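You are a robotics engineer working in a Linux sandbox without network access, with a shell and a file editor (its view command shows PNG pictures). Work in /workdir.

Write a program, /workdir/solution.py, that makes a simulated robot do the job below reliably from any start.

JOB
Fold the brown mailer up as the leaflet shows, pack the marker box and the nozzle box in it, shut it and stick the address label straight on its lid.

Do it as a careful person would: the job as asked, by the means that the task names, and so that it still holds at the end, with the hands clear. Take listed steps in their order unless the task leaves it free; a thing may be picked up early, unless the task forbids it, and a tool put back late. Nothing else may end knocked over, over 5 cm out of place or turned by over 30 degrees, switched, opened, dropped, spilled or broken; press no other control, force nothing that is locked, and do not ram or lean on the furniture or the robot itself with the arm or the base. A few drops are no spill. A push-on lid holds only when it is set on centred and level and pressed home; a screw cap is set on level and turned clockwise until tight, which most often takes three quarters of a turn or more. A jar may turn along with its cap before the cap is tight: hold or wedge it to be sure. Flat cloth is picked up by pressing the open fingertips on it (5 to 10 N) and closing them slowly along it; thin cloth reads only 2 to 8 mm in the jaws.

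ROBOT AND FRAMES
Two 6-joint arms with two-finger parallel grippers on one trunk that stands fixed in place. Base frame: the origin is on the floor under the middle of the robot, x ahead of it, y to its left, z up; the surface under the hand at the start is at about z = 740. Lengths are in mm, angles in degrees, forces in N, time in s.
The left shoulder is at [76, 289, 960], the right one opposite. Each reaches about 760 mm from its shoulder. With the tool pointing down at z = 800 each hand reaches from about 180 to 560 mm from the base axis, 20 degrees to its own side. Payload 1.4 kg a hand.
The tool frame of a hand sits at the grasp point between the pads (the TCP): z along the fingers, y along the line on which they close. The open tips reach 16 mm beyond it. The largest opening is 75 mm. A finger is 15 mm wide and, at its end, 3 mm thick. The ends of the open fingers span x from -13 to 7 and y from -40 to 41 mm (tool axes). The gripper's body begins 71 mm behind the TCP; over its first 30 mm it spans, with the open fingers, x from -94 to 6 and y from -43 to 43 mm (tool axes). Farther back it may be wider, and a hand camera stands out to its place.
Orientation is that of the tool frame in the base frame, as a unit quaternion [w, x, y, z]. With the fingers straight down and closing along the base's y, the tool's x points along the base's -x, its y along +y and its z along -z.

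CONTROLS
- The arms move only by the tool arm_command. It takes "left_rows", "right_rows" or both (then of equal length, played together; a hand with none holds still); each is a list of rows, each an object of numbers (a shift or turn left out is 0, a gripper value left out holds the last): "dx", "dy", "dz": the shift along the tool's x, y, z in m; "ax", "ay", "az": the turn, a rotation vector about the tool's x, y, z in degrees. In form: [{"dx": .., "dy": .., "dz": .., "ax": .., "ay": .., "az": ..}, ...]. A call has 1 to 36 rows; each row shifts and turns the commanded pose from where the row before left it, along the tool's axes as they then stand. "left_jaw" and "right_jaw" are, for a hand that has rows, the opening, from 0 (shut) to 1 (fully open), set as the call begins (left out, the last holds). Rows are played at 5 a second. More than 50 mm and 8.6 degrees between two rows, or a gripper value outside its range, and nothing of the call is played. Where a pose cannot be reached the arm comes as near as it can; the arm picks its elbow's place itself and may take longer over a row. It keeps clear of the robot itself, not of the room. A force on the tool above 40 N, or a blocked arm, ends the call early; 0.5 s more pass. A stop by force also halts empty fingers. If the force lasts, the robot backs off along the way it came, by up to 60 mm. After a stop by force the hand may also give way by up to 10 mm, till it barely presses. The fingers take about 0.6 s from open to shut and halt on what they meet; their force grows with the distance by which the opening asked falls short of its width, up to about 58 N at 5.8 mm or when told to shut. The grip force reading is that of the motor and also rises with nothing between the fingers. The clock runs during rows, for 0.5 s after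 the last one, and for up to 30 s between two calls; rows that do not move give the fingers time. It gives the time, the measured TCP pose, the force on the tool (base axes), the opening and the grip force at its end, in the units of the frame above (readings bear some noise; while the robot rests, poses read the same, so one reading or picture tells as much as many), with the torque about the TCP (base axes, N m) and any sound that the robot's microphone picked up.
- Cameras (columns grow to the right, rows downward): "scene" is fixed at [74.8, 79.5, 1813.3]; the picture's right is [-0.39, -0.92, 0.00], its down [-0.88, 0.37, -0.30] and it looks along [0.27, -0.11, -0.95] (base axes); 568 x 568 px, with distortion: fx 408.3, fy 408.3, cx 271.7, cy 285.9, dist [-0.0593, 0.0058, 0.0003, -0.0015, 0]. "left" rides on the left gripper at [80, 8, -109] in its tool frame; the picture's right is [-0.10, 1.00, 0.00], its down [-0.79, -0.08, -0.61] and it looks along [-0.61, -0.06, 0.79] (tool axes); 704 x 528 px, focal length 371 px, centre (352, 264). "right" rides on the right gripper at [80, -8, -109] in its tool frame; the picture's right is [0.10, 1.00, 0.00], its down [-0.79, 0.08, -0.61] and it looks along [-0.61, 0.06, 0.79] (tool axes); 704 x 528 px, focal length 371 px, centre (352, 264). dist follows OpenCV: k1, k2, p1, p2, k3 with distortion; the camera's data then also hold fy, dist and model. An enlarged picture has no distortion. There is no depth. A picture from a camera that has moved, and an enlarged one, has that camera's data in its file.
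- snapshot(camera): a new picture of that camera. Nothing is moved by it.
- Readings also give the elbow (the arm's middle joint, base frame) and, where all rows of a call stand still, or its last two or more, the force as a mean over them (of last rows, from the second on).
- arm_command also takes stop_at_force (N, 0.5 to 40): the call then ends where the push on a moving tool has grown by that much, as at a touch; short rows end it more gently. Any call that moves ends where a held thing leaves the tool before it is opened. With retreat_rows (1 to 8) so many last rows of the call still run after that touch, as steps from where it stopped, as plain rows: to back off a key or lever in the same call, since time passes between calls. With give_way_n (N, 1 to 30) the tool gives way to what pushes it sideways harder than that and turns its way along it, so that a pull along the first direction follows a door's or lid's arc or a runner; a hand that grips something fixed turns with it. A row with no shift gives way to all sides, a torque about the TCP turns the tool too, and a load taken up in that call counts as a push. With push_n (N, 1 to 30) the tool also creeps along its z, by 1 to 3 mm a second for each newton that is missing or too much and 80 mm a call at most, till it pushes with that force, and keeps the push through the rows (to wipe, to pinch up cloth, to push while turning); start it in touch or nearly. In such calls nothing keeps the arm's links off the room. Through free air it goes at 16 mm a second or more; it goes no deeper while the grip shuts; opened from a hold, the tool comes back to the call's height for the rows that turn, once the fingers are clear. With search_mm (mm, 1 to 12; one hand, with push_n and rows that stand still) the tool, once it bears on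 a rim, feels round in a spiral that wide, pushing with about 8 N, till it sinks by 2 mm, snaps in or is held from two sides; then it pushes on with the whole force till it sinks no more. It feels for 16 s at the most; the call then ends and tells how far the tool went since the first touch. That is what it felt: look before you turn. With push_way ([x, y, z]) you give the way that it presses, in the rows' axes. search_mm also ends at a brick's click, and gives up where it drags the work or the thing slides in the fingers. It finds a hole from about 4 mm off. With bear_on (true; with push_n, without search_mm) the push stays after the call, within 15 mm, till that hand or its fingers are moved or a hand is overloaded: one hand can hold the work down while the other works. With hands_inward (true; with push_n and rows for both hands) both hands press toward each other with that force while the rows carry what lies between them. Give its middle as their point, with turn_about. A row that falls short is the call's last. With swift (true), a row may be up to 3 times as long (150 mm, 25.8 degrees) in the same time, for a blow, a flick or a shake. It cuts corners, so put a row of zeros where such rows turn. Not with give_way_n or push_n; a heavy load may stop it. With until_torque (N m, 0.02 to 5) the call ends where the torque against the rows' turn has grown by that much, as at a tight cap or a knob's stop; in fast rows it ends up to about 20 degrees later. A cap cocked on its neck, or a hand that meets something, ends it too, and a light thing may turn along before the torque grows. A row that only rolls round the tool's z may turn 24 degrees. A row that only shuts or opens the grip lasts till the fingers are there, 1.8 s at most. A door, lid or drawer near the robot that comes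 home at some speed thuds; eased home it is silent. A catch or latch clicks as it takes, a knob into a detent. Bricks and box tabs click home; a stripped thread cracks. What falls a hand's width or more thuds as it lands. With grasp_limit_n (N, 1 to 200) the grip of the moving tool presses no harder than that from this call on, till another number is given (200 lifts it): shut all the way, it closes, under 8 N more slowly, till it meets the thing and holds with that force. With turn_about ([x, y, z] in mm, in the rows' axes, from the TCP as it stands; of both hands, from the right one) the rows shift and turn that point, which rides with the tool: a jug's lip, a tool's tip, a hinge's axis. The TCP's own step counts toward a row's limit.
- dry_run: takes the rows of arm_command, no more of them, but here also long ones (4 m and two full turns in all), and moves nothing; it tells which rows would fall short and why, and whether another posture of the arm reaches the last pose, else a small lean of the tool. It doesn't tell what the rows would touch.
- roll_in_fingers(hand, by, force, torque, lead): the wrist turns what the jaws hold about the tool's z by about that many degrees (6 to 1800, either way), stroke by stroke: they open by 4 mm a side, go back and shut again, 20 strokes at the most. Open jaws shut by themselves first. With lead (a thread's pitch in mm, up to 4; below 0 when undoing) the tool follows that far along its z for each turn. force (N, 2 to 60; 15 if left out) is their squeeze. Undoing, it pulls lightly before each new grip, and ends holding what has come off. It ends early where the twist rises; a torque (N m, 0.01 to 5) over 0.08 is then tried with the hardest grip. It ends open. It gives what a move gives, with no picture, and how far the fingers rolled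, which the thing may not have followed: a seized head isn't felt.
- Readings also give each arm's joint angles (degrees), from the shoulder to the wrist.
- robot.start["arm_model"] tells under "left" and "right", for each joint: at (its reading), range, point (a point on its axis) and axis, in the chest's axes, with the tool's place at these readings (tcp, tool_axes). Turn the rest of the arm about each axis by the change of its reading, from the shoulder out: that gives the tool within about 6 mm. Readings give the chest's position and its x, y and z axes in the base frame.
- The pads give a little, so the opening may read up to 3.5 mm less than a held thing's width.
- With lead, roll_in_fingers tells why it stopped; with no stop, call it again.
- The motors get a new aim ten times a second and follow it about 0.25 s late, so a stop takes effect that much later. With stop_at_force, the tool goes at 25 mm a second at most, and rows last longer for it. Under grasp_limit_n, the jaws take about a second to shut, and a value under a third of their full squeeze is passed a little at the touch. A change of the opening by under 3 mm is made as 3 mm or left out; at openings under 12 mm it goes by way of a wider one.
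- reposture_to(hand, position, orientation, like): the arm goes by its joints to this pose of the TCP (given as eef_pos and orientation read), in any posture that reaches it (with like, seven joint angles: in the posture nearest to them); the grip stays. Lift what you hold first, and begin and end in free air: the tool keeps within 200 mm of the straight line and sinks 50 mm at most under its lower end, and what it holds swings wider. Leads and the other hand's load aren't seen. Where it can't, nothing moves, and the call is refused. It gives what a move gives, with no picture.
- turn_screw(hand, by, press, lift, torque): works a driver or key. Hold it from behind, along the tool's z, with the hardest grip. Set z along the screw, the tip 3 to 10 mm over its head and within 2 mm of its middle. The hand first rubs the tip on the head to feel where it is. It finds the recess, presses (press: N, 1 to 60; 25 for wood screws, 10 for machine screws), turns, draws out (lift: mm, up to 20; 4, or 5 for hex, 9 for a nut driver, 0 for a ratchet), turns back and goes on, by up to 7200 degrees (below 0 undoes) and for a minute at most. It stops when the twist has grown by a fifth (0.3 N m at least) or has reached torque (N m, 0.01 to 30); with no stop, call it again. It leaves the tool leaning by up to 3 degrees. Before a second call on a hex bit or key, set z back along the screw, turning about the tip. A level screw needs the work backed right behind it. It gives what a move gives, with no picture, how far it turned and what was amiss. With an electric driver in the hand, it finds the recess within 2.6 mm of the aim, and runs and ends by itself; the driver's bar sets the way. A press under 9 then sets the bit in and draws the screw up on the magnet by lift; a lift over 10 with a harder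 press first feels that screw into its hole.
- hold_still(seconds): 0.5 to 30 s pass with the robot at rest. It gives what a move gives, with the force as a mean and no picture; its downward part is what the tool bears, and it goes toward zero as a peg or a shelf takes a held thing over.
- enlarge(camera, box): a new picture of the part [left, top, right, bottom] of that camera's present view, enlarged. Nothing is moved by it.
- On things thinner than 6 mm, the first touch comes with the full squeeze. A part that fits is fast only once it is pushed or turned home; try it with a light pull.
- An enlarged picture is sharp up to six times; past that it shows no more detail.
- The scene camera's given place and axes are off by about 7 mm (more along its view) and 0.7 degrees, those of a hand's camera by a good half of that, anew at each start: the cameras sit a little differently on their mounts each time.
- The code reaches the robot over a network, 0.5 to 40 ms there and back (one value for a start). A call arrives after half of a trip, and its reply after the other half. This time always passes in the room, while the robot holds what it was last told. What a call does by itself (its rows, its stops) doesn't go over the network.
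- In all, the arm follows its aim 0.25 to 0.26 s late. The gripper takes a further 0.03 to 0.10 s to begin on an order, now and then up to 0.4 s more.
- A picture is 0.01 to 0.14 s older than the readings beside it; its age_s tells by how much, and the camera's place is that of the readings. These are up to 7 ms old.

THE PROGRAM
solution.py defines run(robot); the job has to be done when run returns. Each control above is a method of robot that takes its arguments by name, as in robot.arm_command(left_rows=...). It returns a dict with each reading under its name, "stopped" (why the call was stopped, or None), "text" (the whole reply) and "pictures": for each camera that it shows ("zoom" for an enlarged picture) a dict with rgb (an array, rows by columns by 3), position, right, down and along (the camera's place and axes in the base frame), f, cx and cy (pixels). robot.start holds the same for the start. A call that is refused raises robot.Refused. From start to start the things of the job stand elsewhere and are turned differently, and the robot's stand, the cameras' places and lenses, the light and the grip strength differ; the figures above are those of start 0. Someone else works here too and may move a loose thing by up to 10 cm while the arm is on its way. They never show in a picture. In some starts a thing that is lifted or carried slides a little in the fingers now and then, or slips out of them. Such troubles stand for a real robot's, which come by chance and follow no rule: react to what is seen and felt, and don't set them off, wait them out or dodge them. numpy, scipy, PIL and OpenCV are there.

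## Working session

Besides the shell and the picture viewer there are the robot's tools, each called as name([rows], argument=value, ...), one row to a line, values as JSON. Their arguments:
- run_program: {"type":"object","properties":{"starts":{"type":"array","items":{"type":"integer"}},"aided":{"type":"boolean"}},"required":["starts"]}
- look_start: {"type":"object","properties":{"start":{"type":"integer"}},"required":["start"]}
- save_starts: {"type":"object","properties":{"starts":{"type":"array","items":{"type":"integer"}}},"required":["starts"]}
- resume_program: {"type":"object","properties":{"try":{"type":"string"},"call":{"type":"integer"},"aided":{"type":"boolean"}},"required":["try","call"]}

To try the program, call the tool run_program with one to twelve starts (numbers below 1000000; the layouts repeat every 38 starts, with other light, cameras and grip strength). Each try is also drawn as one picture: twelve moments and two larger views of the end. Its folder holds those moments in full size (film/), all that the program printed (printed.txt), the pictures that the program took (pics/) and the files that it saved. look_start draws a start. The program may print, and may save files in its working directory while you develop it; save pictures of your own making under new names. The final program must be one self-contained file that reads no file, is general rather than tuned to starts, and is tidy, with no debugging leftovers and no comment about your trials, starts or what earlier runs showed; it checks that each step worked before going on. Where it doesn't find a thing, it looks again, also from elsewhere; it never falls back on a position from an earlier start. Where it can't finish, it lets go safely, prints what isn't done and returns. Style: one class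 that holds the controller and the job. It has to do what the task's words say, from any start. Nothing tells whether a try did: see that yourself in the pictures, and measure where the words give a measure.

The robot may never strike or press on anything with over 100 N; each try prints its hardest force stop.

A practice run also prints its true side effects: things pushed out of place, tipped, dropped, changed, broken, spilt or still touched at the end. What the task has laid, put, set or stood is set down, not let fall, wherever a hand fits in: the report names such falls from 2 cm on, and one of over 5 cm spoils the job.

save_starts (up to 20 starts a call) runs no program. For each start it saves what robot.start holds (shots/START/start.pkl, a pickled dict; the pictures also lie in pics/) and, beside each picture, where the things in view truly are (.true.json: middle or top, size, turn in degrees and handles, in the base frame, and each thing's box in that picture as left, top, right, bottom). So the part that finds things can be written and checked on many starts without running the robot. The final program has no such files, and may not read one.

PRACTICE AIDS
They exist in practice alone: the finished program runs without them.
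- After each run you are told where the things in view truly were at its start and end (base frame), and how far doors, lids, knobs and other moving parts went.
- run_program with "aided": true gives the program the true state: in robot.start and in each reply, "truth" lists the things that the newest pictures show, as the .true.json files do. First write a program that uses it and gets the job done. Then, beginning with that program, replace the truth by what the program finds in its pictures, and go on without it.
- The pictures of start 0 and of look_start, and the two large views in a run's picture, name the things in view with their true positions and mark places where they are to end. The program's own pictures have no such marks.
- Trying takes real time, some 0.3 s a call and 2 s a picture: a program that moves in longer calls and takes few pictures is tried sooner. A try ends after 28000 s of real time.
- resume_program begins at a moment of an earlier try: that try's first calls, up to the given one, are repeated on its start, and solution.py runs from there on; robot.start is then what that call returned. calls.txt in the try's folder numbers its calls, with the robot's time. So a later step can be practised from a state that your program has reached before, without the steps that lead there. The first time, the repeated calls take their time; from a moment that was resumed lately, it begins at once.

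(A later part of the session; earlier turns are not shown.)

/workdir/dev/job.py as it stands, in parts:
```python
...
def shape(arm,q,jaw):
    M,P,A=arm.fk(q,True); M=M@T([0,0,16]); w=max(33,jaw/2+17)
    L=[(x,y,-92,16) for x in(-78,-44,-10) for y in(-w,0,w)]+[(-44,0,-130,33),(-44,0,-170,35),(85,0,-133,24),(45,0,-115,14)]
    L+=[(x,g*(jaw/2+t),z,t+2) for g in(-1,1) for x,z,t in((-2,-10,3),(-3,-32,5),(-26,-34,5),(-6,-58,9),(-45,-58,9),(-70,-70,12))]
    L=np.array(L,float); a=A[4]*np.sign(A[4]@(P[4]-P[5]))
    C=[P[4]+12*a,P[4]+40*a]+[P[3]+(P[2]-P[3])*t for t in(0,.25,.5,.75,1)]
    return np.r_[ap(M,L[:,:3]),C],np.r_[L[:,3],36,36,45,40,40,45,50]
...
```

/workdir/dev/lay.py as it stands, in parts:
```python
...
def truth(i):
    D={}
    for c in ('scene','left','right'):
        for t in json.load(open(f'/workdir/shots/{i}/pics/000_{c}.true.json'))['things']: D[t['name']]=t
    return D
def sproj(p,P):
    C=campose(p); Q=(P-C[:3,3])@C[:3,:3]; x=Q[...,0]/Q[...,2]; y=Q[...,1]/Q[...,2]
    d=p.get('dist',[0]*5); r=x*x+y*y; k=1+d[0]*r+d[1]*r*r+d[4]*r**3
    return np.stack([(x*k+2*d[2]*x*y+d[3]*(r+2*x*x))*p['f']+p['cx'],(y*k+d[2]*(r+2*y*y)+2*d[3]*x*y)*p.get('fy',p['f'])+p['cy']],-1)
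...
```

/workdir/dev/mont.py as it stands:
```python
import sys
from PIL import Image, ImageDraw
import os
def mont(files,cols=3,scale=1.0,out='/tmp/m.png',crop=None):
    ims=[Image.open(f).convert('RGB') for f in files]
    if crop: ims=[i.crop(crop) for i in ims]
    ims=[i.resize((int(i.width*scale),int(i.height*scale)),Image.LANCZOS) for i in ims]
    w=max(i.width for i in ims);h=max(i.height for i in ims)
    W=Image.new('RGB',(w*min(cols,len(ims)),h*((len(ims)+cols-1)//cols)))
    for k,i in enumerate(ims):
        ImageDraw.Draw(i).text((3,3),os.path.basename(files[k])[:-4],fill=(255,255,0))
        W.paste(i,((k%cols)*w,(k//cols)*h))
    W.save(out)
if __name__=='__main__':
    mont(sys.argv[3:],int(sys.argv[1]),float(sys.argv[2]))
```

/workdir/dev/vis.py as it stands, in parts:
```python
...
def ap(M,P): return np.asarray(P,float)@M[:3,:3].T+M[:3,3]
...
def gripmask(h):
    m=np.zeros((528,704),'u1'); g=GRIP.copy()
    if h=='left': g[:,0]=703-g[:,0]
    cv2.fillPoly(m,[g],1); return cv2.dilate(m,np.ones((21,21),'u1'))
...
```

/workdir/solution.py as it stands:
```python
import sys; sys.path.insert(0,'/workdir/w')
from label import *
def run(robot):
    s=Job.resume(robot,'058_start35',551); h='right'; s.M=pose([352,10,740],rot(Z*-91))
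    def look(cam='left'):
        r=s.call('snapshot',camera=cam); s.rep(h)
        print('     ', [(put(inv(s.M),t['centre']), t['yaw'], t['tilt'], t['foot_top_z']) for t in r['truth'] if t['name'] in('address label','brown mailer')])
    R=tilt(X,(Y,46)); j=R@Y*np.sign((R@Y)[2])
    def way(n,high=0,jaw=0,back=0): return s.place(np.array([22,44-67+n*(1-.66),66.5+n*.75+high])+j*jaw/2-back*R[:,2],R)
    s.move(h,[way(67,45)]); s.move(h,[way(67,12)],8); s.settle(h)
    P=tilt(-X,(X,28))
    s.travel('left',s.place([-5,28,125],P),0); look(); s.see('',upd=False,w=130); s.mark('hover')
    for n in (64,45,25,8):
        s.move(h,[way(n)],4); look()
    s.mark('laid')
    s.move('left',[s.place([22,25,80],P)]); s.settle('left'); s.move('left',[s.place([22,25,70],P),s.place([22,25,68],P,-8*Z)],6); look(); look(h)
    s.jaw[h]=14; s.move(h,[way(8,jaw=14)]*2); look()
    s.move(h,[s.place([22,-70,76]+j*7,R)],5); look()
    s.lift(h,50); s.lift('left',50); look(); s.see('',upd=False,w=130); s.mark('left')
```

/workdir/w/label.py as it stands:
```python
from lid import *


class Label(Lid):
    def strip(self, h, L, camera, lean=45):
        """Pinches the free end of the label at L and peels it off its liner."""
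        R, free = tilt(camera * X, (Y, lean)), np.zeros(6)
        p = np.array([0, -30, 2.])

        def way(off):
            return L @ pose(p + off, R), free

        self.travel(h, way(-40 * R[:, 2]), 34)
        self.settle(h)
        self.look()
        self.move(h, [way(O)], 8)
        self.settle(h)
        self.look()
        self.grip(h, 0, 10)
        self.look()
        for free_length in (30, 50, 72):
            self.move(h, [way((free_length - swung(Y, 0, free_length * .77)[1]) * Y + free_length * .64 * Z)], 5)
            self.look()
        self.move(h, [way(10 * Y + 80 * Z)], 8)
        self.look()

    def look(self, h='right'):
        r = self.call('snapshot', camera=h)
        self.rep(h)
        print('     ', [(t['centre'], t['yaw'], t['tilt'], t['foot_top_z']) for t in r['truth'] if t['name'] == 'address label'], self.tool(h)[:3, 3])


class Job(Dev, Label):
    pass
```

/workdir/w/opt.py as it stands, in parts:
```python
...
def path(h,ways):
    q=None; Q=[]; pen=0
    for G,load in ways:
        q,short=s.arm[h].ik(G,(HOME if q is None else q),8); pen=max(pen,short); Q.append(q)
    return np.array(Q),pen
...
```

View /tmp/m.png

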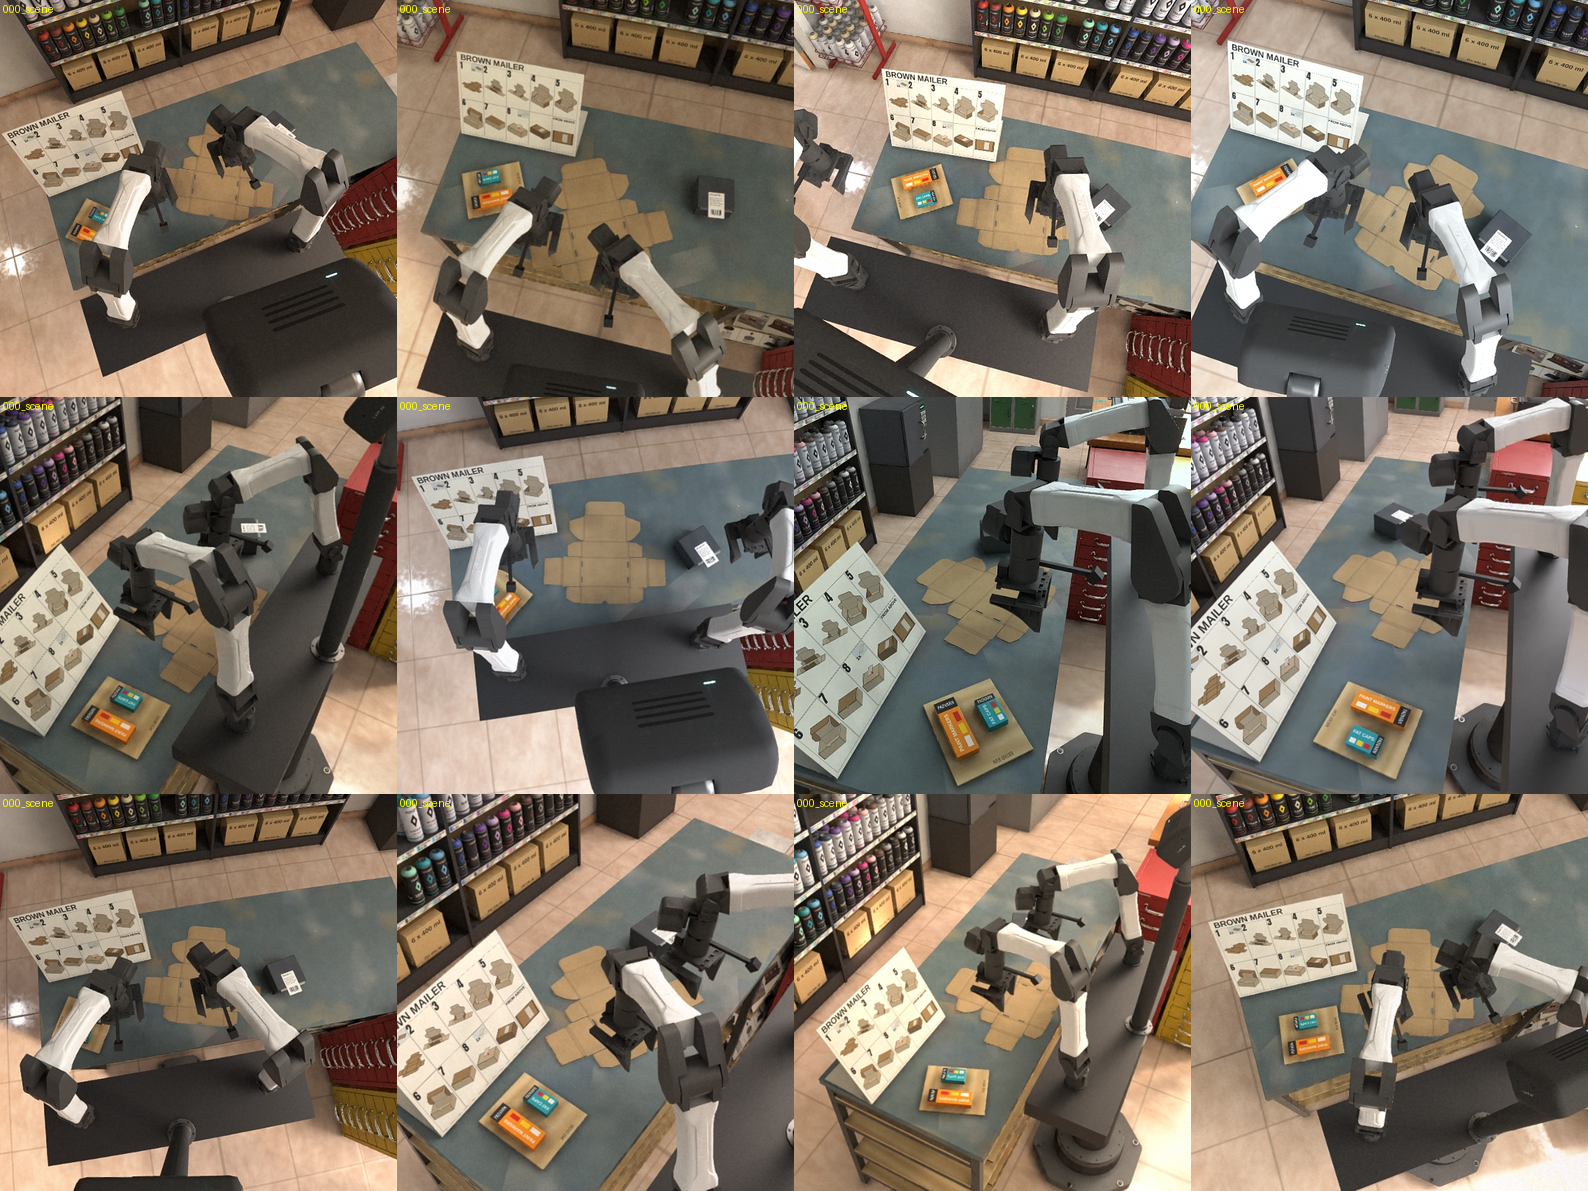

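```bash
cd /workdir; python - <<'E'
import pickle,numpy as np
np.set_printoptions(precision=2,suppress=True)
for i in range(38):
    s=pickle.load(open(f'/workdir/shots/{i}/start.pkl','rb')); p=s['pictures']['scene']
    print(i,np.array(p['position']).round(),np.array(p['along']),p['rgb'].shape[0],round(p['f']),p.get('dist',np.zeros(2))[:2], round(s['pictures']['left']['f']),round(s['pictures']['right']['f']), s['pictures']['left'].get('dist'), np.round(s['left_eef_pos']),np.round(s['right_eef_pos']))
print(s.keys()); print({k:v for k,v in p.items() if k!='rgb'}); print({k:v for k,v in s['pictures']['left'].items() if k!='rgb'})
E
python dev/mont.py 4 0.55 $(for i in 0 1 2 3 4 5 ; do echo shots/$i/pics/000_left.png shots/$i/pics/000_right.png; done)
```

```text
0 [  75.   80. 1813.] [ 0.27 -0.11 -0.95] 568 408 [-0.06  0.01] 371 371 None [322.  85. 958.] [ 347. -184.  957.]
1 [  27.  -16. 2135.] [ 0.38  0.09 -0.92] 568 649 [-0.06  0.01] 371 371 None [333. 211. 957.] [271. -22. 957.]
2 [  96.  -99. 1779.] [ 0.31  0.08 -0.95] 568 420 [-0.06  0.01] 371 371 None [289. 428. 976.] [ 338. -204.  957.]
3 [ -22.  -75. 2101.] [ 0.36  0.11 -0.93] 568 683 [-0.06  0.01] 371 371 None [302. 142. 994.] [321. -90. 957.]
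4 [-123.  829. 1856.] [ 0.35 -0.59 -0.72] 568 678 [-0.06  0.01] 371 371 None [328. 218. 956.] [269. -50. 957.]
5 [  69.   66. 1836.] [ 0.19 -0.03 -0.98] 568 426 [-0.06  0.01] 371 371 None [354. 226. 978.] [ 278. -441.  988.]
6 [ 294.  662. 1491.] [ 0.19 -0.73 -0.65] 568 529 [-0.06  0.01] 371 371 None [324.  88. 957.] [ 329. -263.  957.]
7 [ 320.  678. 1533.] [ 0.19 -0.69 -0.7 ] 568 507 [-0.06  0.01] 371 371 None [304. 139. 956.] [ 294. -159.  984.]
8 [ 146.  -68. 1849.] [ 0.26 -0.04 -0.97] 568 418 [-0.06  0.01] 371 371 None [317. 102. 957.] [ 290. -164. 1008.]
9 [  40.  642. 1884.] [ 0.39 -0.49 -0.78] 568 742 [-0.06  0.01] 371 371 None [320. 101. 958.] [ 308. -126.  995.]
10 [ -96. 1202. 2114.] [ 0.32 -0.64 -0.7 ] 568 742 [-0.06  0.01] 371 371 None [ 328.  218. 1000.] [ 314. -110.  980.]
11 [ -39.  306. 2126.] [ 0.34 -0.13 -0.93] 568 609 [-0.06  0.01] 371 371 None [291. 165. 996.] [ 266.  -65. 1010.]
12 [ 164.   64. 1806.] [ 0.32 -0.09 -0.94] 568 403 [-0.06  0.01] 371 371 None [356. 169. 958.] [263. -70. 982.]
13 [  96.  204. 1847.] [ 0.27 -0.03 -0.96] 568 425 [-0.06  0.01] 371 371 None [165. 536. 994.] [272.  13. 958.]
14 [ 123.  744. 1386.] [ 0.37 -0.71 -0.6 ] 568 613 [-0.06  0.01] 371 371 None [311. 121. 957.] [ 332. -213.  957.]
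15 [  22.   37. 1815.] [ 0.35 -0.11 -0.93] 568 404 [-0.06  0.01] 371 371 None [319.  94. 958.] [ 303. -138.  996.]
16 [  91.  767. 1508.] [ 0.28 -0.66 -0.7 ] 568 512 [-0.06  0.01] 371 371 None [333. 212. 989.] [267. -60. 957.]
17 [ 186.   91. 1845.] [ 0.22 -0.02 -0.97] 568 424 [-0.06  0.01] 371 371 None [303. 551. 959.] [ 262.  -80. 1007.]
18 [-233. 1162. 2181.] [ 0.36 -0.59 -0.72] 568 742 [-0.06  0.01] 371 371 None [ 307.  250. 1012.] [271. -19. 958.]
19 [  32. -408. 1680.] [ 0.37  0.43 -0.82] 568 503 [-0.06  0.01] 371 371 None [319. 229. 956.] [ 287. -425.  976.]
20 [ 200.  -50. 1855.] [ 0.25  0.   -0.97] 568 483 [-0.06  0.01] 371 371 None [ 307.  130. 1011.] [ 258. -466. 1022.]
21 [  28.    0. 1814.] [ 0.37 -0.09 -0.92] 568 444 [-0.06  0.01] 371 371 None [313. 115. 957.] [ 354. -175.  957.]
22 [ 261.  698. 1404.] [ 0.29 -0.77 -0.57] 568 547 [-0.06  0.01] 371 371 None [325.  75. 958.] [ 289. -168. 1025.]
23 [ 177.  599. 1678.] [ 0.37 -0.43 -0.82] 568 502 [-0.06  0.01] 371 371 None [ 279.  182. 1007.] [271. -20. 957.]
24 [ 236.  256. 1835.] [ 0.24 -0.16 -0.96] 568 431 [-0.06  0.01] 371 371 None [243. 490. 955.] [264. -61. 992.]
25 [ 300.   99. 1864.] [ 0.21 -0.06 -0.98] 568 435 [-0.06  0.01] 371 371 None [304. 550. 958.] [324. -83. 957.]
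26 [ 104. -521. 1634.] [ 0.38  0.58 -0.72] 568 590 [-0.06  0.01] 371 371 None [350. 182. 957.] [ 347. -492.  956.]
27 [ 210.  181. 1806.] [ 0.25 -0.01 -0.97] 568 414 [-0.06  0.01] 371 371 None [231. 502. 956.] [ 269.  -54. 1001.]
28 [ 118.   88. 1837.] [ 0.26 -0.02 -0.96] 568 428 [-0.06  0.01] 371 371 None [346. 364. 956.] [270. -34. 958.]
29 [ 117. -120. 1806.] [ 0.26  0.08 -0.96] 568 415 [-0.06  0.01] 371 371 None [321.  88. 958.] [ 347. -265.  958.]
30 [  79.  -14. 1836.] [ 0.27 -0.07 -0.96] 568 407 [-0.06  0.01] 371 371 None [265.  75. 993.] [ 281. -178. 1018.]
31 [-324. 1129. 1996.] [ 0.41 -0.62 -0.66] 568 742 [-0.06  0.01] 371 371 None [265.  73. 979.] [ 378. -192.  957.]
32 [-264.  901. 2095.] [ 0.39 -0.54 -0.75] 568 742 [-0.06  0.01] 371 371 None [274.  -1. 958.] [ 301. -253.  956.]
33 [  20.  229. 2083.] [ 0.32 -0.16 -0.93] 568 732 [-0.06  0.01] 371 371 None [310. 122. 987.] [ 331. -214.  957.]
34 [ -77.  160. 2153.] [ 0.33 -0.14 -0.93] 568 556 [-0.06  0.01] 371 371 None [312. 114. 957.] [ 340. -199.  957.]
35 [ -66.   27. 2100.] [ 0.35 -0.01 -0.93] 568 623 [-0.06  0.01] 371 371 None [307. 132. 993.] [ 309. -130.  957.]
36 [  35.  132. 2156.] [ 0.28 -0.07 -0.96] 568 564 [-0.06  0.01] 371 371 None [ 290.  266. 1016.] [272. -15. 958.]
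37 [-297. 1116. 1990.] [ 0.45 -0.63 -0.63] 568 742 [-0.06  0.01] 371 371 None [347. 191. 957.] [ 264.  -76. 1009.]
dict_keys(['stopped', 'text', 'time', 'left_eef_pos', 'left_orientation', 'left_contact_force', 'left_wrist_torque', 'left_width', 'left_grip_force', 'left_joint angles', 'left_elbow', 'right_eef_pos', 'right_orientation', 'right_contact_force', 'right_wrist_torque', 'right_width', 'right_grip_force', 'right_joint angles', 'right_elbow', 'chest position', 'chest axes', 'pictures', 'arm_model'])
{'position': array([-297.2, 1116.4, 1990.1]), 'right': array([-0.81, -0.58,  0.  ]), 'down': array([-0.37,  0.51, -0.77]), 'along': array([ 0.45, -0.63, -0.63]), 'f': 741.5, 'cx': 271.7, 'cy': 285.9, 'fy': 741.5, 'dist': array([-0.06,  0.01,  0.  , -0.  ,  0.  ]), 'model': 'radial', 'age_s': 0.087}
{'position': array([ 266.5,  198.7, 1066. ]), 'right': array([0.1 , 0.99, 0.  ]), 'down': array([ 0.78, -0.08,  0.62]), 'along': array([ 0.62, -0.06, -0.78]), 'f': 370.6, 'cx': 352.0, 'cy': 264.0, 'age_s': 0.075}
```

View /tmp/m.png

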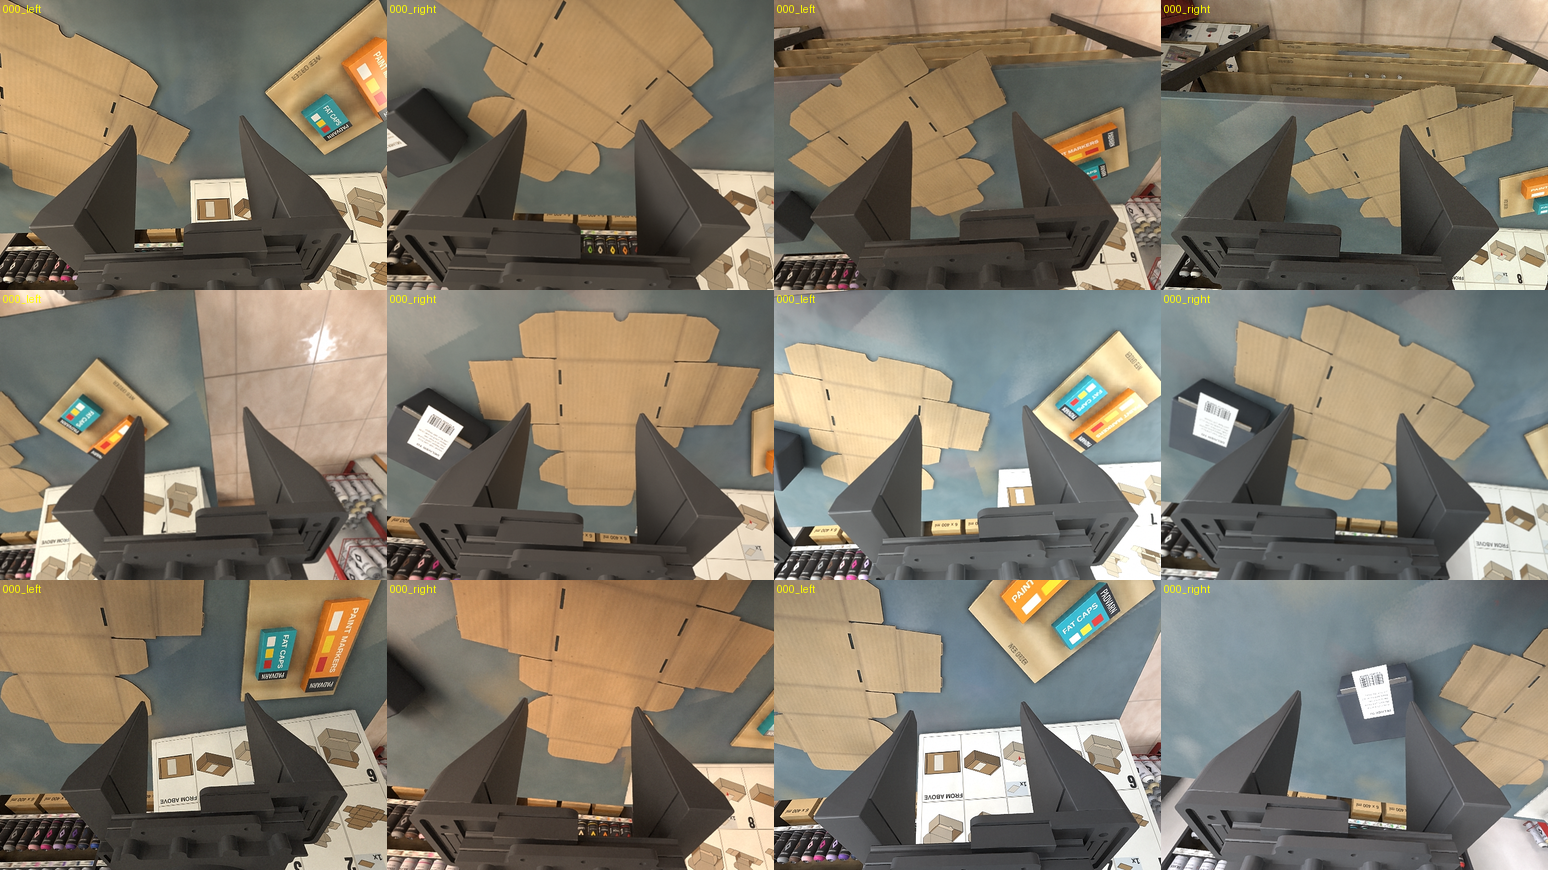

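```bash
cd /workdir; for r in 005_start5 005_start35 024_start35 038_start35 039_start35 049_start35 050_start35 054_start35 059_start35; do echo $r $(stat -c %y runs/$r/solution.py | cut -c12-19) $(stat -c %y runs/$r/film.png | cut -c12-19) $(wc -l < runs/$r/calls.txt) $(ls runs/$r/pics | wc -l); tail -1 runs/$r/calls.txt; done; ls runs | wc -l; cat runs/005_start35/solution.py; cat dev/core.py | sed -n 95,140p; ls -la --time-style=full-iso runs/050_start35/pics | sed -n '4p;$p'
```

```text
005_start5 19:24:50 00:00:00 99 70
99 117.4 s arm_command
005_start35 19:24:53 00:00:00 99 70
99 116.9 s arm_command
024_start35 21:12:59 00:00:00 37 18
37 51.9 s enlarge
038_start35 23:43:57 00:00:00 306 26
306 539.1 s hold_still
039_start35 00:04:10 00:00:00 319 24
319 553.7 s hold_still
049_start35 01:01:14 00:00:00 395 32
395 676.6 s hold_still
050_start35 01:22:35 00:00:00 523 54
523 907.5 s hold_still
054_start35 01:58:07 00:00:00 520 22
520 902.9 s hold_still
059_start35 02:14:15 00:00:00 587 24
587 967.4 s hold_still
58
import sys; sys.path.insert(0,'/workdir/dev')
from base import *
def run(robot):
    c=Ctl(robot); rng=np.random.default_rng(1); log=[]
    arms={h:Arm(robot.start['arm_model'][h]) for h in('left','right')}
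    m=[t for t in robot.start['truth'] if t['name']=='brown mailer'][0]; mc=np.array(m['centre'])
    park={'left':T([250,380,1000],DOWN),'right':T([250,-380,1000],DOWN)}
    c.go(left=[park['left']],right=[park['right']])
    for h,sg in(('left',1),('right',-1)):
        n=0
        while n<16:
            R=rv([0,0,-sg*35+rng.uniform(-70,70)])@rv([rng.uniform(-35,35),rng.uniform(-35,35),0])@DOWN
            p=mc+[rng.uniform(-60,100),rng.uniform(-120,120),rng.uniform(80,200)]
            G=T(p,R); q,e=arms[h].ik(G,joints(c.r,h),8)
            if e>1: continue
            c.go(**{h:[G]},step=40,turn=8)
            c.go(**{h:[G]*2})
            r=c.call('snapshot',camera=h); n+=1
            log.append(dict(h=h,cmd=G,r={k:v for k,v in c.r.items() if k not in('pictures','truth')},pic=r['pictures'][h]))
        c.go(**{h:[park[h]]})
    pickle.dump(dict(log=log,m=m,model=robot.start['arm_model']),open('cal.pkl','wb'))
    print([k for k in r if k!='truth'])
    def jaw(s,h,mm,**k):
        return s.play({h:[s.qa[h]]*3},**{h+'_jaw':float(mm/75)},**k)
    def settle(s,*hs,tol=.8,n=4):
        for it in range(n):
            C={}
            for h in hs:
                q=s.q(h); e=s.qg[h]-q
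                if gap(s.tool(h,q),s.tool(h,s.qg[h]))[0]<tol: continue
                lead=s.qa[h]-q; big=abs(e)>.04
                same=lead*np.sign(e)>.7*DEAD
                C[h]=[np.where(big,np.where(same,s.qa[h]+e,s.qg[h]+.8*DEAD*np.sign(e)),s.qa[h])]
                s.way[h]=np.where(big,np.sign(e),s.way[h])
            if not C: break
            s.play(C)
    def snap(s,h):
        r=s.call('snapshot',camera=h); s.truth={t['name'].replace('brown mailer ',''):t for t in r.get('truth',[])}; return r['pictures'][h]
    def rep(s,h,tag='',M=np.eye(4)):
        m=s.at(h); c=s.tool(h,s.qg[h]); R=M[:3,:3].T
        print(s.n,tag,h[0],'tip',ap(np.linalg.inv(M),m[:3,3]),'err',R@(m[:3,3]-c[:3,3]),'F',R@np.array(s.r[h+'_contact_force']),'lag',s.qa[h]-s.q(h))
def arc(o,u,ang,r,d=0):
    """point at radius r, angle ang about hinge o (u = flat outward dir), d = offset along the inner normal"""
    a=np.radians(ang); u=np.array(u,float); z=np.array([0,0,1.])
    return np.array(o,float)+r*(u*np.cos(a)+z*np.sin(a))+d*(z*np.cos(a)-u*np.sin(a))
def lean(x,to=(0,0,0),deg=0):
    """tool down, camera side toward x, fingers leaning deg toward 'to'"""
    R=frame([0,0,-1],x)
    return rv(unit(np.cross([0,0,-1],to))*deg)@R if deg else R
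class Dev(Core):
    def setup5(s):
        s.off={'left':np.array([.09,.41,.15,.48,1.14,.61]),'right':np.array([.35,-.05,.7,-1.3,1.95,-1.7])}
        s.fix={'left':np.array([1.9,.2,0.]),'right':np.array([-2.,2.,-1.])}
        s.M=T([365,-44,740],rv([0,0,-100]))
    def setup35(s):
        s.off={'left':np.array([1.2,1.1,-1.1,2.8,4.0,-.3]),'right':np.array([-.46,.73,-.74,1.0,-1.18,-4.07])}
        s.fix={'left':np.array([5.5,-2.2,-.5]),'right':np.array([.7,-.9,-1.9])}
        s.M=T([408,-31,740],rv([0,0,-89.8])); s.sc=s.r['pictures']['scene']
    def P(s,p,R,f=None): return s.M@T(p,R) if f is None else (s.M@T(p,R),s.M[:3,:3]@f)
    def st(s,tag='',cam='scene',zoom=True):
        if cam=='scene' and zoom:
            sc=s.sc; u=proj(sc,campose(sc),ap(s.M,[0,40,30])); w=sc['f']*260/np.linalg.norm(s.M[:3,3]-sc['position'])
            r=s.call('enlarge',camera='scene',box=[float(max(0,u[0]-w)),float(max(0,u[1]-w)),float(min(567,u[0]+w)),float(min(567,u[1]+w))])
        else: r=s.call('snapshot',camera=cam)
        s.truth={t['name'].replace('brown mailer ',''):t for t in r.get('truth',[])}
        ab=lambda n:''.join(w[0] for w in n.split()) 
        m=s.truth.get('brown mailer'); 
        print(s.n,tag,' '.join('%s=%d'%(ab(n),t['now']) for n,t in sorted(s.truth.items()) if 'now' in t and abs(t['now'])>1),'| M',m and (ap(np.linalg.inv(s.M),m['centre']).round(),m['yaw'],m['tilt']))
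-rw-r--r-- 1 agent agent    197 1970-01-01 00:00:00.000000000 +0000 460_zoom.json
-rw-r--r-- 1 agent agent 463609 1970-01-01 00:00:00.000000000 +0000 591_zoom.png
```

```bash
cd /workdir; ls runs/038_start35/pics runs/039_start35/pics runs/049_start35/pics runs/050_start35/pics | grep png | tr '\n' ' '; cat runs/050_start35/pics/460_zoom.json; echo; cat shots/5/pics/000_left.json; echo; python - <<'E'
import json
from PIL import Image
print(Image.open('/workdir/runs/050_start35/pics/460_zoom.png').size)
for i in range(38):
  D={}
  for c in ('scene','left','right'):
    for t in json.load(open(f'/workdir/shots/{i}/pics/000_{c}.true.json'))['things']: D[t['name']]=t
  for n in ('web order leaflet','web order board','label feeder'):
    if n in D: print(i,n,D[n]['centre'],D[n]['size'],D[n]['yaw'],D[n]['foot_top_z'],'| M',D['brown mailer']['centre'],D['marker box']['centre'],D['nozzle box']['centre'],D['marker box']['yaw'])
E
```

```text
241_zoom.png 255_zoom.png 263_zoom.png 277_zoom.png 292_zoom.png 300_zoom.png 312_zoom.png 325_zoom.png 330_zoom.png 338_zoom.png 343_zoom.png 353_zoom.png 358_zoom.png 303_zoom.png 312_left.png 314_left.png 319_zoom.png 328_zoom.png 335_zoom.png 341_zoom.png 350_zoom.png 356_zoom.png 365_zoom.png 371_zoom.png 373_zoom.png 388_zoom.png 395_zoom.png 397_zoom.png 403_zoom.png 405_zoom.png 407_zoom.png 412_zoom.png 418_zoom.png 422_zoom.png 431_zoom.png 433_zoom.png 440_zoom.png 442_zoom.png 444_zoom.png 448_zoom.png 457_zoom.png 460_zoom.png 472_zoom.png 476_zoom.png 488_zoom.png 493_zoom.png 502_zoom.png 511_zoom.png 513_zoom.png 515_zoom.png 518_zoom.png 528_zoom.png 537_zoom.png 539_zoom.png 541_zoom.png 546_zoom.png 557_zoom.png 562_zoom.png 567_zoom.png 571_zoom.png 574_zoom.png 577_zoom.png 579_zoom.png 581_zoom.png 583_zoom.png 585_zoom.png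 587_zoom.png 591_zoom.png {"position": [-65.8, 27.0, 2099.7], "right": [-0.0222, -0.9998, 0.0], "down": [-0.9347, 0.0207, -0.3549], "along": [0.3548, -0.0079, -0.9349], "f": 1533.9, "cx": 284.5, "cy": 250.2, "age_s": 0.047}
{"position": [273.0, 232.4, 1087.0], "right": [0.0986, 0.9951, 0.008], "down": [0.7839, -0.0826, 0.6153], "along": [0.613, -0.0544, -0.7882], "f": 370.6, "cx": 352.0, "cy": 264.0, "age_s": 0.083}
(568, 568)
5 web order leaflet [646.0, 322.0, 873.0] [420.0, 193.0, 265.0] -90.0 [740.0, 1005.0] | M [365.0, -44.0, 741.0] [281.0, 346.0, 758.0] [345.0, 401.0, 758.0] 41.0
5 web order board [320.0, 366.0, 744.0] [170.0, 200.0, 8.0] 41.0 [740.0, 748.0] | M [365.0, -44.0, 741.0] [281.0, 346.0, 758.0] [345.0, 401.0, 758.0] 41.0
5 label feeder [392.0, -395.0, 777.0] [120.0, 118.0, 75.0] -68.0 [740.0, 815.0] | M [365.0, -44.0, 741.0] [281.0, 346.0, 758.0] [345.0, 401.0, 758.0] 41.0
6 web order board [422.0, 253.0, 744.0] [170.0, 200.0, 8.0] -139.0 [740.0, 748.0] | M [455.0, -174.0, 741.0] [460.0, 273.0, 758.0] [397.0, 218.0, 758.0] -139.0
7 web order board [452.0, 333.0, 744.0] [170.0, 200.0, 8.0] 82.0 [740.0, 748.0] | M [429.0, -138.0, 741.0] [436.0, 293.0, 758.0] [448.0, 376.0, 758.0] 82.0
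8 web order board [378.0, 317.0, 744.0] [170.0, 200.0, 8.0] 153.0 [740.0, 748.0] | M [418.0, -154.0, 741.0] [411.0, 289.0, 758.0] [336.0, 327.0, 758.0] 153.0
9 web order board [489.0, 291.0, 744.0] [170.0, 200.0, 8.0] -88.0 [740.0, 748.0] | M [487.0, -97.0, 741.0] [498.0, 334.0, 758.0] [501.0, 250.0, 758.0] -88.0
11 web order board [425.0, 390.0, 744.0] [170.0, 200.0, 8.0] -8.0 [740.0, 748.0] | M [427.0, 43.0, 741.0] [385.0, 406.0, 758.0] [468.0, 394.0, 758.0] -8.0
12 web order board [494.0, 354.0, 744.0] [170.0, 200.0, 8.0] -112.0 [740.0, 748.0] | M [472.0, -11.0, 741.0] [520.0, 389.0, 758.0] [488.0, 312.0, 758.0] -112.0
15 web order board [374.0, 296.0, 744.0] [170.0, 200.0, 8.0] -107.0 [740.0, 748.0] | M [352.0, -96.0, 741.0] [396.0, 333.0, 758.0] [371.0, 253.0, 758.0] -107.0
17 web order board [463.0, 313.0, 744.0] [170.0, 200.0, 8.0] 30.0 [740.0, 748.0] | M [476.0, 15.0, 741.0] [422.0, 301.0, 758.0] [495.0, 343.0, 758.0] 30.0
19 web order board [412.0, 410.0, 744.0] [170.0, 200.0, 8.0] 103.0 [740.0, 748.0] | M [425.0, -7.0, 741.0] [412.0, 367.0, 758.0] [392.0, 449.0, 758.0] 103.0
19 label feeder [519.0, -365.0, 777.0] [120.0, 118.0, 75.0] -116.0 [740.0, 815.0] | M [425.0, -7.0, 741.0] [412.0, 367.0, 758.0] [392.0, 449.0, 758.0] 103.0
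20 web order board [503.0, 298.0, 744.0] [170.0, 200.0, 8.0] -48.0 [740.0, 748.0] | M [431.0, -94.0, 741.0] [483.0, 335.0, 758.0] [539.0, 273.0, 758.0] -48.0
22 web order board [499.0, 205.0, 744.0] [170.0, 200.0, 8.0] 81.0 [740.0, 748.0] | M [467.0, -180.0, 741.0] [482.0, 166.0, 758.0] [496.0, 248.0, 758.0] 81.0
24 web order board [485.0, 379.0, 744.0] [170.0, 200.0, 8.0] 26.0 [740.0, 748.0] | M [447.0, -25.0, 741.0] [443.0, 370.0, 758.0] [518.0, 406.0, 758.0] 26.0
26 web order board [495.0, 373.0, 744.0] [170.0, 200.0, 8.0] -91.0 [740.0, 748.0] | M [473.0, -37.0, 741.0] [506.0, 414.0, 758.0] [505.0, 330.0, 758.0] -91.0
26 label feeder [574.0, -330.0, 777.0] [120.0, 118.0, 75.0] -103.0 [740.0, 815.0] | M [473.0, -37.0, 741.0] [506.0, 414.0, 758.0] [505.0, 330.0, 758.0] -91.0
27 web order board [479.0, 426.0, 744.0] [170.0, 200.0, 8.0] 118.0 [740.0, 748.0] | M [443.0, -13.0, 741.0] [489.0, 385.0, 758.0] [451.0, 459.0, 758.0] 118.0
28 web order board [465.0, 485.0, 744.0] [170.0, 200.0, 8.0] 22.0 [740.0, 748.0] | M [367.0, 80.0, 741.0] [422.0, 478.0, 758.0] [500.0, 510.0, 758.0] 22.0
36 web order board [456.0, 419.0, 744.0] [170.0, 200.0, 8.0] -145.0 [740.0, 748.0] | M [448.0, 85.0, 741.0] [497.0, 435.0, 758.0] [428.0, 387.0, 758.0] -145.0
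37 web order board [418.0, 317.0, 744.0] [170.0, 200.0, 8.0] 83.0 [740.0, 748.0] | M [380.0, -65.0, 741.0] [403.0, 277.0, 758.0] [413.0, 360.0, 758.0] 83.0
```

```bash
cd /workdir/runs; python ../dev/mont.py 4 0.68 038_start35/pics/{241,277,312,353}_zoom.png 049_start35/pics/{328,365,395}_zoom.png 050_start35/pics/{433,460,502,528}_zoom.png 059_start35/pics/$(ls 059_start35/pics | grep zoom.png | tail -1)
```

```text
Traceback (most recent call last):
  File "/workdir/runs/../dev/mont.py", line 15, in <module>
    mont(sys.argv[3:],int(sys.argv[1]),float(sys.argv[2]))
    ~~~~^^^^^^^^^^^^^^^^^^^^^^^^^^^^^^^^^^^^^^^^^^^^^^^^^^
  File "/workdir/runs/../dev/mont.py", line 5, in mont
    ims=[Image.open(f).convert('RGB') for f in files]
         ~~~~~~~~~~^^^
FileNotFoundError: [Errno 2] No such file or directory: '049_start35/pics/328_zoom.png'
```

View /tmp/m.png

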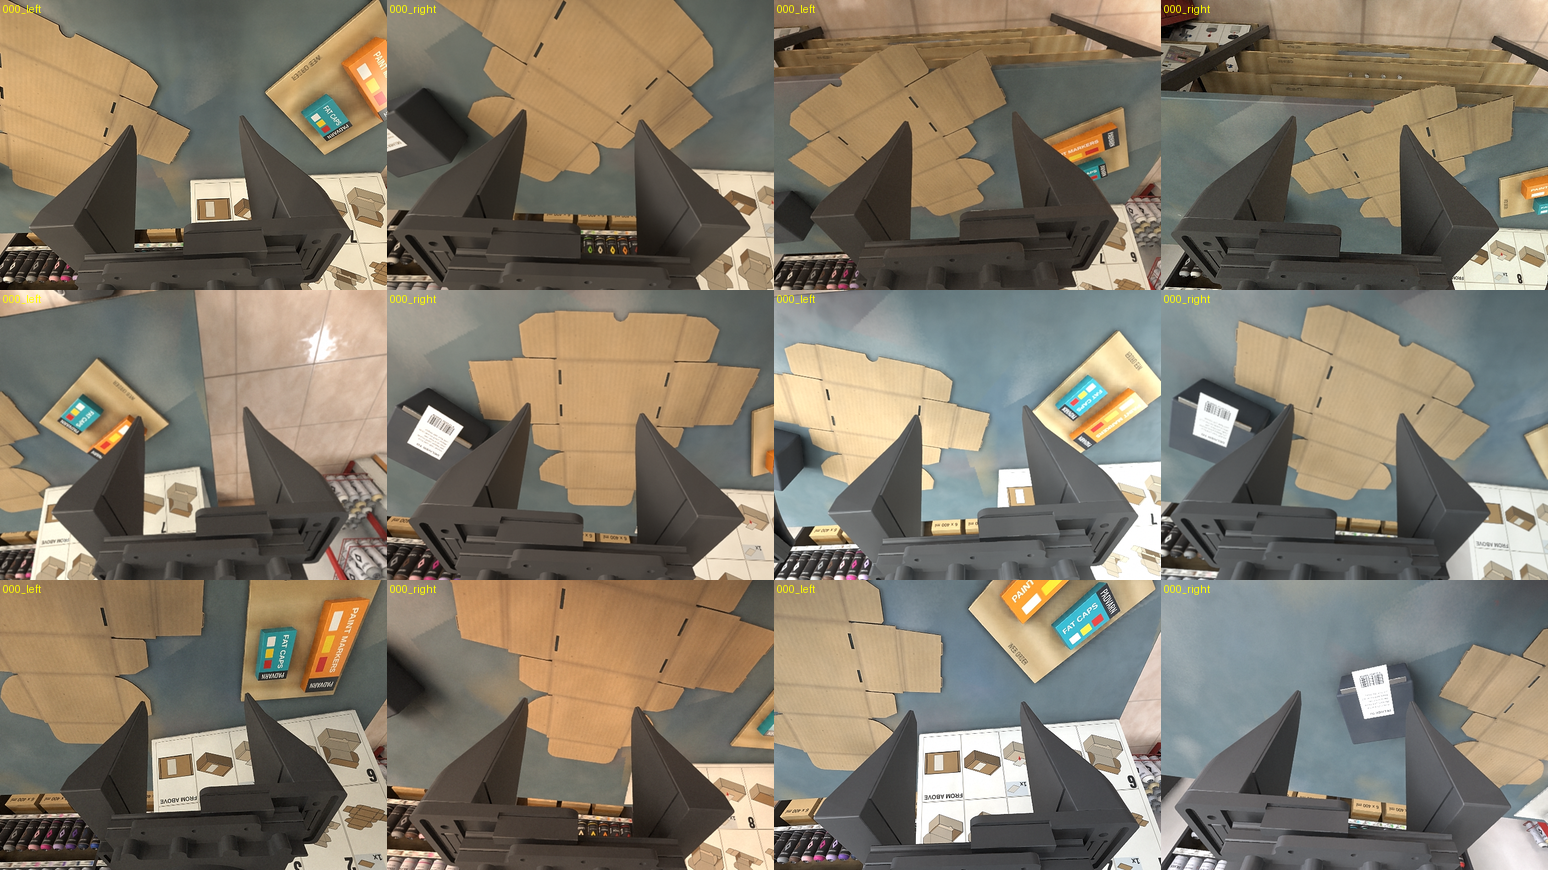

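```bash
cd /workdir/runs; python ../dev/mont.py 4 0.68 038_start35/pics/{241,277,312,353}_zoom.png $(ls 049_start35/pics/*zoom.png | sed -n '2p;8p;14p') $(ls 050_start35/pics/*zoom.png | sed -n '6p;12p;20p;27p') 059_start35/pics/$(ls 059_start35/pics | grep zoom.png | tail -1)
```

```text
(no output)
```

View /tmp/m.png

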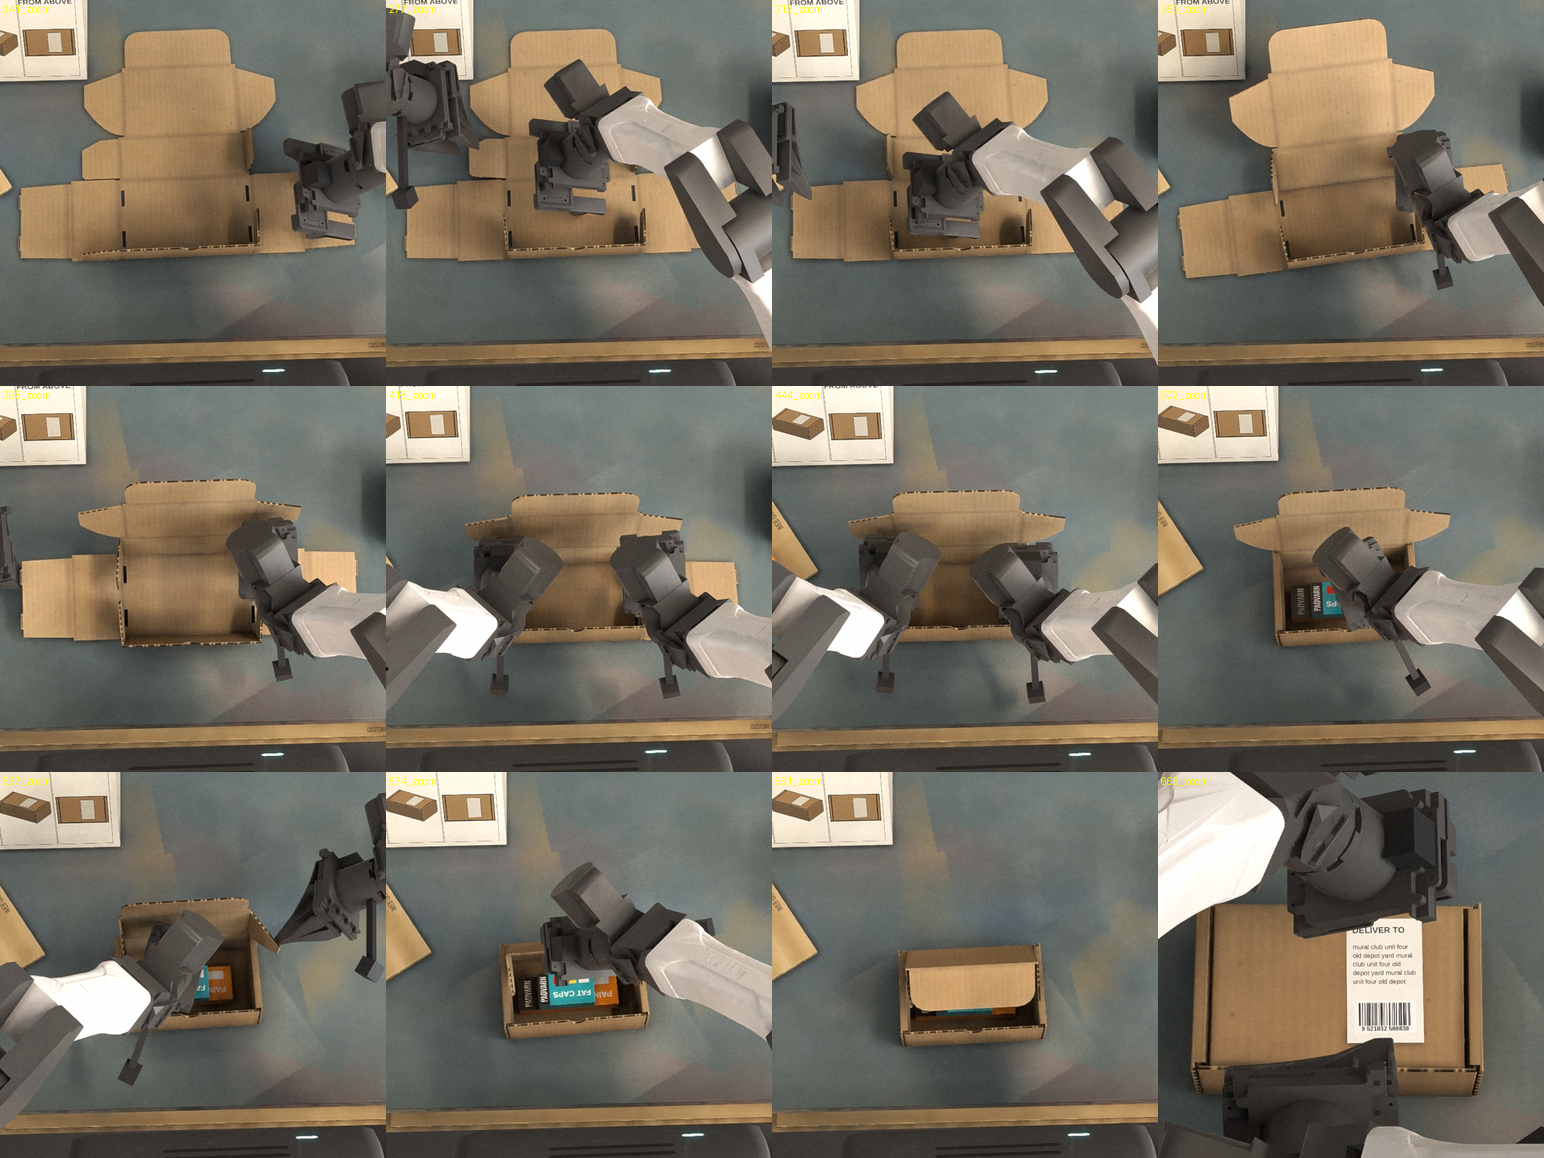

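```bash
cd /workdir/dev; cat > /tmp/col.py <<'E'
import sys; sys.path.insert(0,'/workdir/dev')
from lay import *
np.set_printoptions(precision=2,suppress=True,linewidth=200)
rows={k:[] for k in('card','table','orange','teal','label','board','finger','feeder')}
for i in range(38):
    s=pickle.load(open(f'/workdir/shots/{i}/start.pkl','rb')); D=truth(i)
    for c in('scene','left','right'):
        p=s['pictures'][c]; H,W=p['rgb'].shape[:2]; m=gripmask(c) if c!='scene' else np.zeros((H,W))
        def col(t,pts):
            M=T([*t['centre'][:2],t['foot_top_z'][1]],rv([0,0,t['yaw']])); P=ap(M,pts); u=sproj(p,P).round().astype(int); ok=(u[:,0]>=0)&(u[:,0]<W)&(u[:,1]>=0)&(u[:,1]<H)&((P-p['position'])@p['along']>0); u=u[ok]; u=u[m[u[:,1],u[:,0]]==0]
            return np.median(p['rgb'][u[:,1],u[:,0]],0) if len(u)>.8*len(pts) else None
        g=lambda a,b:np.array([(x,y,0) for x in np.linspace(-a,a,9) for y in np.linspace(-b,b,9)])
        for k,v in (('card',col(D['brown mailer'],g(80,50))),('table',col(D['brown mailer'],g(10,10)+[190,110,0])),('orange',col(D['marker box'],g(15,40))),('teal',col(D['nozzle box'],g(15,15))),('label',col(D['address label'],g(12,25)) if 'address label' in D else None),('board',col(D['nozzle box'],g(10,10)+[0,70,-20])),('feeder',col(D['address label'],g(10,10)+[0,75,0]) if 'address label' in D else None)):
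            if v is not None: rows[k].append([c=='scene',*v])
        if c!='scene': rows['finger'].append([0,*np.median(p['rgb'][440:500,200:500].reshape(-1,3),0)])
for k,v in rows.items():
    v=np.array(v); f=v[:,1:]; S=f.sum(1)+40
    print(k,len(v),'R-B',np.percentile((f[:,0]-f[:,2])/S,[0,10,50,90,100]),'G-R',np.percentile((f[:,1]-f[:,0])/S,[0,10,50,90,100]),'sum',np.percentile(S-40,[0,10,50,90,100]).round())
E
python /tmp/col.py
```

```text
card 84 R-B [0.07 0.12 0.15 0.18 0.2 ] G-R [-0.11 -0.08 -0.06 -0.05 -0.03] sum [142. 311. 438. 537. 637.]
table 62 R-B [-0.08 -0.03  0.02  0.07  0.14] G-R [-0.06 -0.03 -0.    0.03  0.05] sum [ 42. 114. 316. 475. 760.]
orange 63 R-B [0.   0.07 0.37 0.42 0.44] G-R [-0.26 -0.22 -0.18 -0.02 -0.  ] sum [165. 277. 421. 577. 731.]
teal 72 R-B [-0.29 -0.23 -0.09  0.02  0.15] G-R [-0.05 -0.01  0.11  0.23  0.27] sum [179. 304. 376. 601. 765.]
label 50 R-B [-0.02 -0.    0.02  0.05  0.09] G-R [-0.04 -0.02 -0.01  0.    0.01] sum [ 45. 219. 652. 755. 765.]
board 72 R-B [-0.04  0.    0.14  0.17  0.19] G-R [-0.09 -0.07 -0.05  0.    0.04] sum [184. 326. 444. 566. 765.]
finger 76 R-B [-0.04  0.01  0.04  0.06  0.09] G-R [-0.05 -0.03 -0.02 -0.    0.02] sum [133. 164. 196. 244. 310.]
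feeder 51 R-B [-0.06 -0.03  0.    0.03  0.08] G-R [-0.04 -0.01  0.    0.02  0.04] sum [104. 170. 251. 350. 756.]
```

```bash
cd /workdir; cp -r w w_old
python - <<'E'
import pickle,numpy as np
np.set_printoptions(precision=1,suppress=True,linewidth=200)
s=pickle.load(open('/workdir/shots/5/start.pkl','rb'))
for h in('left','right'): print(np.array(s['arm_model'][h]['range']).tolist(), s['arm_model'][h]['at'])
E
cat > /tmp/leaf.py <<'E'
import sys; sys.path.insert(0,'/workdir/dev')
from lay import *
s=pickle.load(open('/workdir/shots/5/start.pkl','rb')); p=s['pictures']['scene']; im=cv2.resize(p['rgb'],None,fx=3,fy=3,interpolation=cv2.INTER_CUBIC)
x0=646-96.5
for d,c in((134,(255,0,0)),(160,(0,255,0)),(193,(0,0,255))):
    P=np.array([[x0,112,740],[x0+d,112,1005],[x0+d,532,1005],[x0,532,740]]); cv2.polylines(im,[(sproj(p,P)*3+1).astype(int)],True,c,1)
cv2.imwrite('/tmp/m.png',im[150:750,:800,::-1])
E
python /tmp/leaf.py
```

```text
[[-148.0, 173.0], [-88.0, 118.0], [0.0, 0.0], [2.0, 175.0], [-88.0, 88.0], [2.0, 178.0], [-118.0, 118.0]] [12.64, 16.11, 0.0, 86.55, 77.05, 90.46, 12.65]
[[-148.0, 173.0], [-88.0, 118.0], [0.0, 0.0], [2.0, 175.0], [-88.0, 88.0], [2.0, 178.0], [-118.0, 118.0]] [-28.05, 5.21, 0.0, 97.3, 77.11, 90.63, -27.88]
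```

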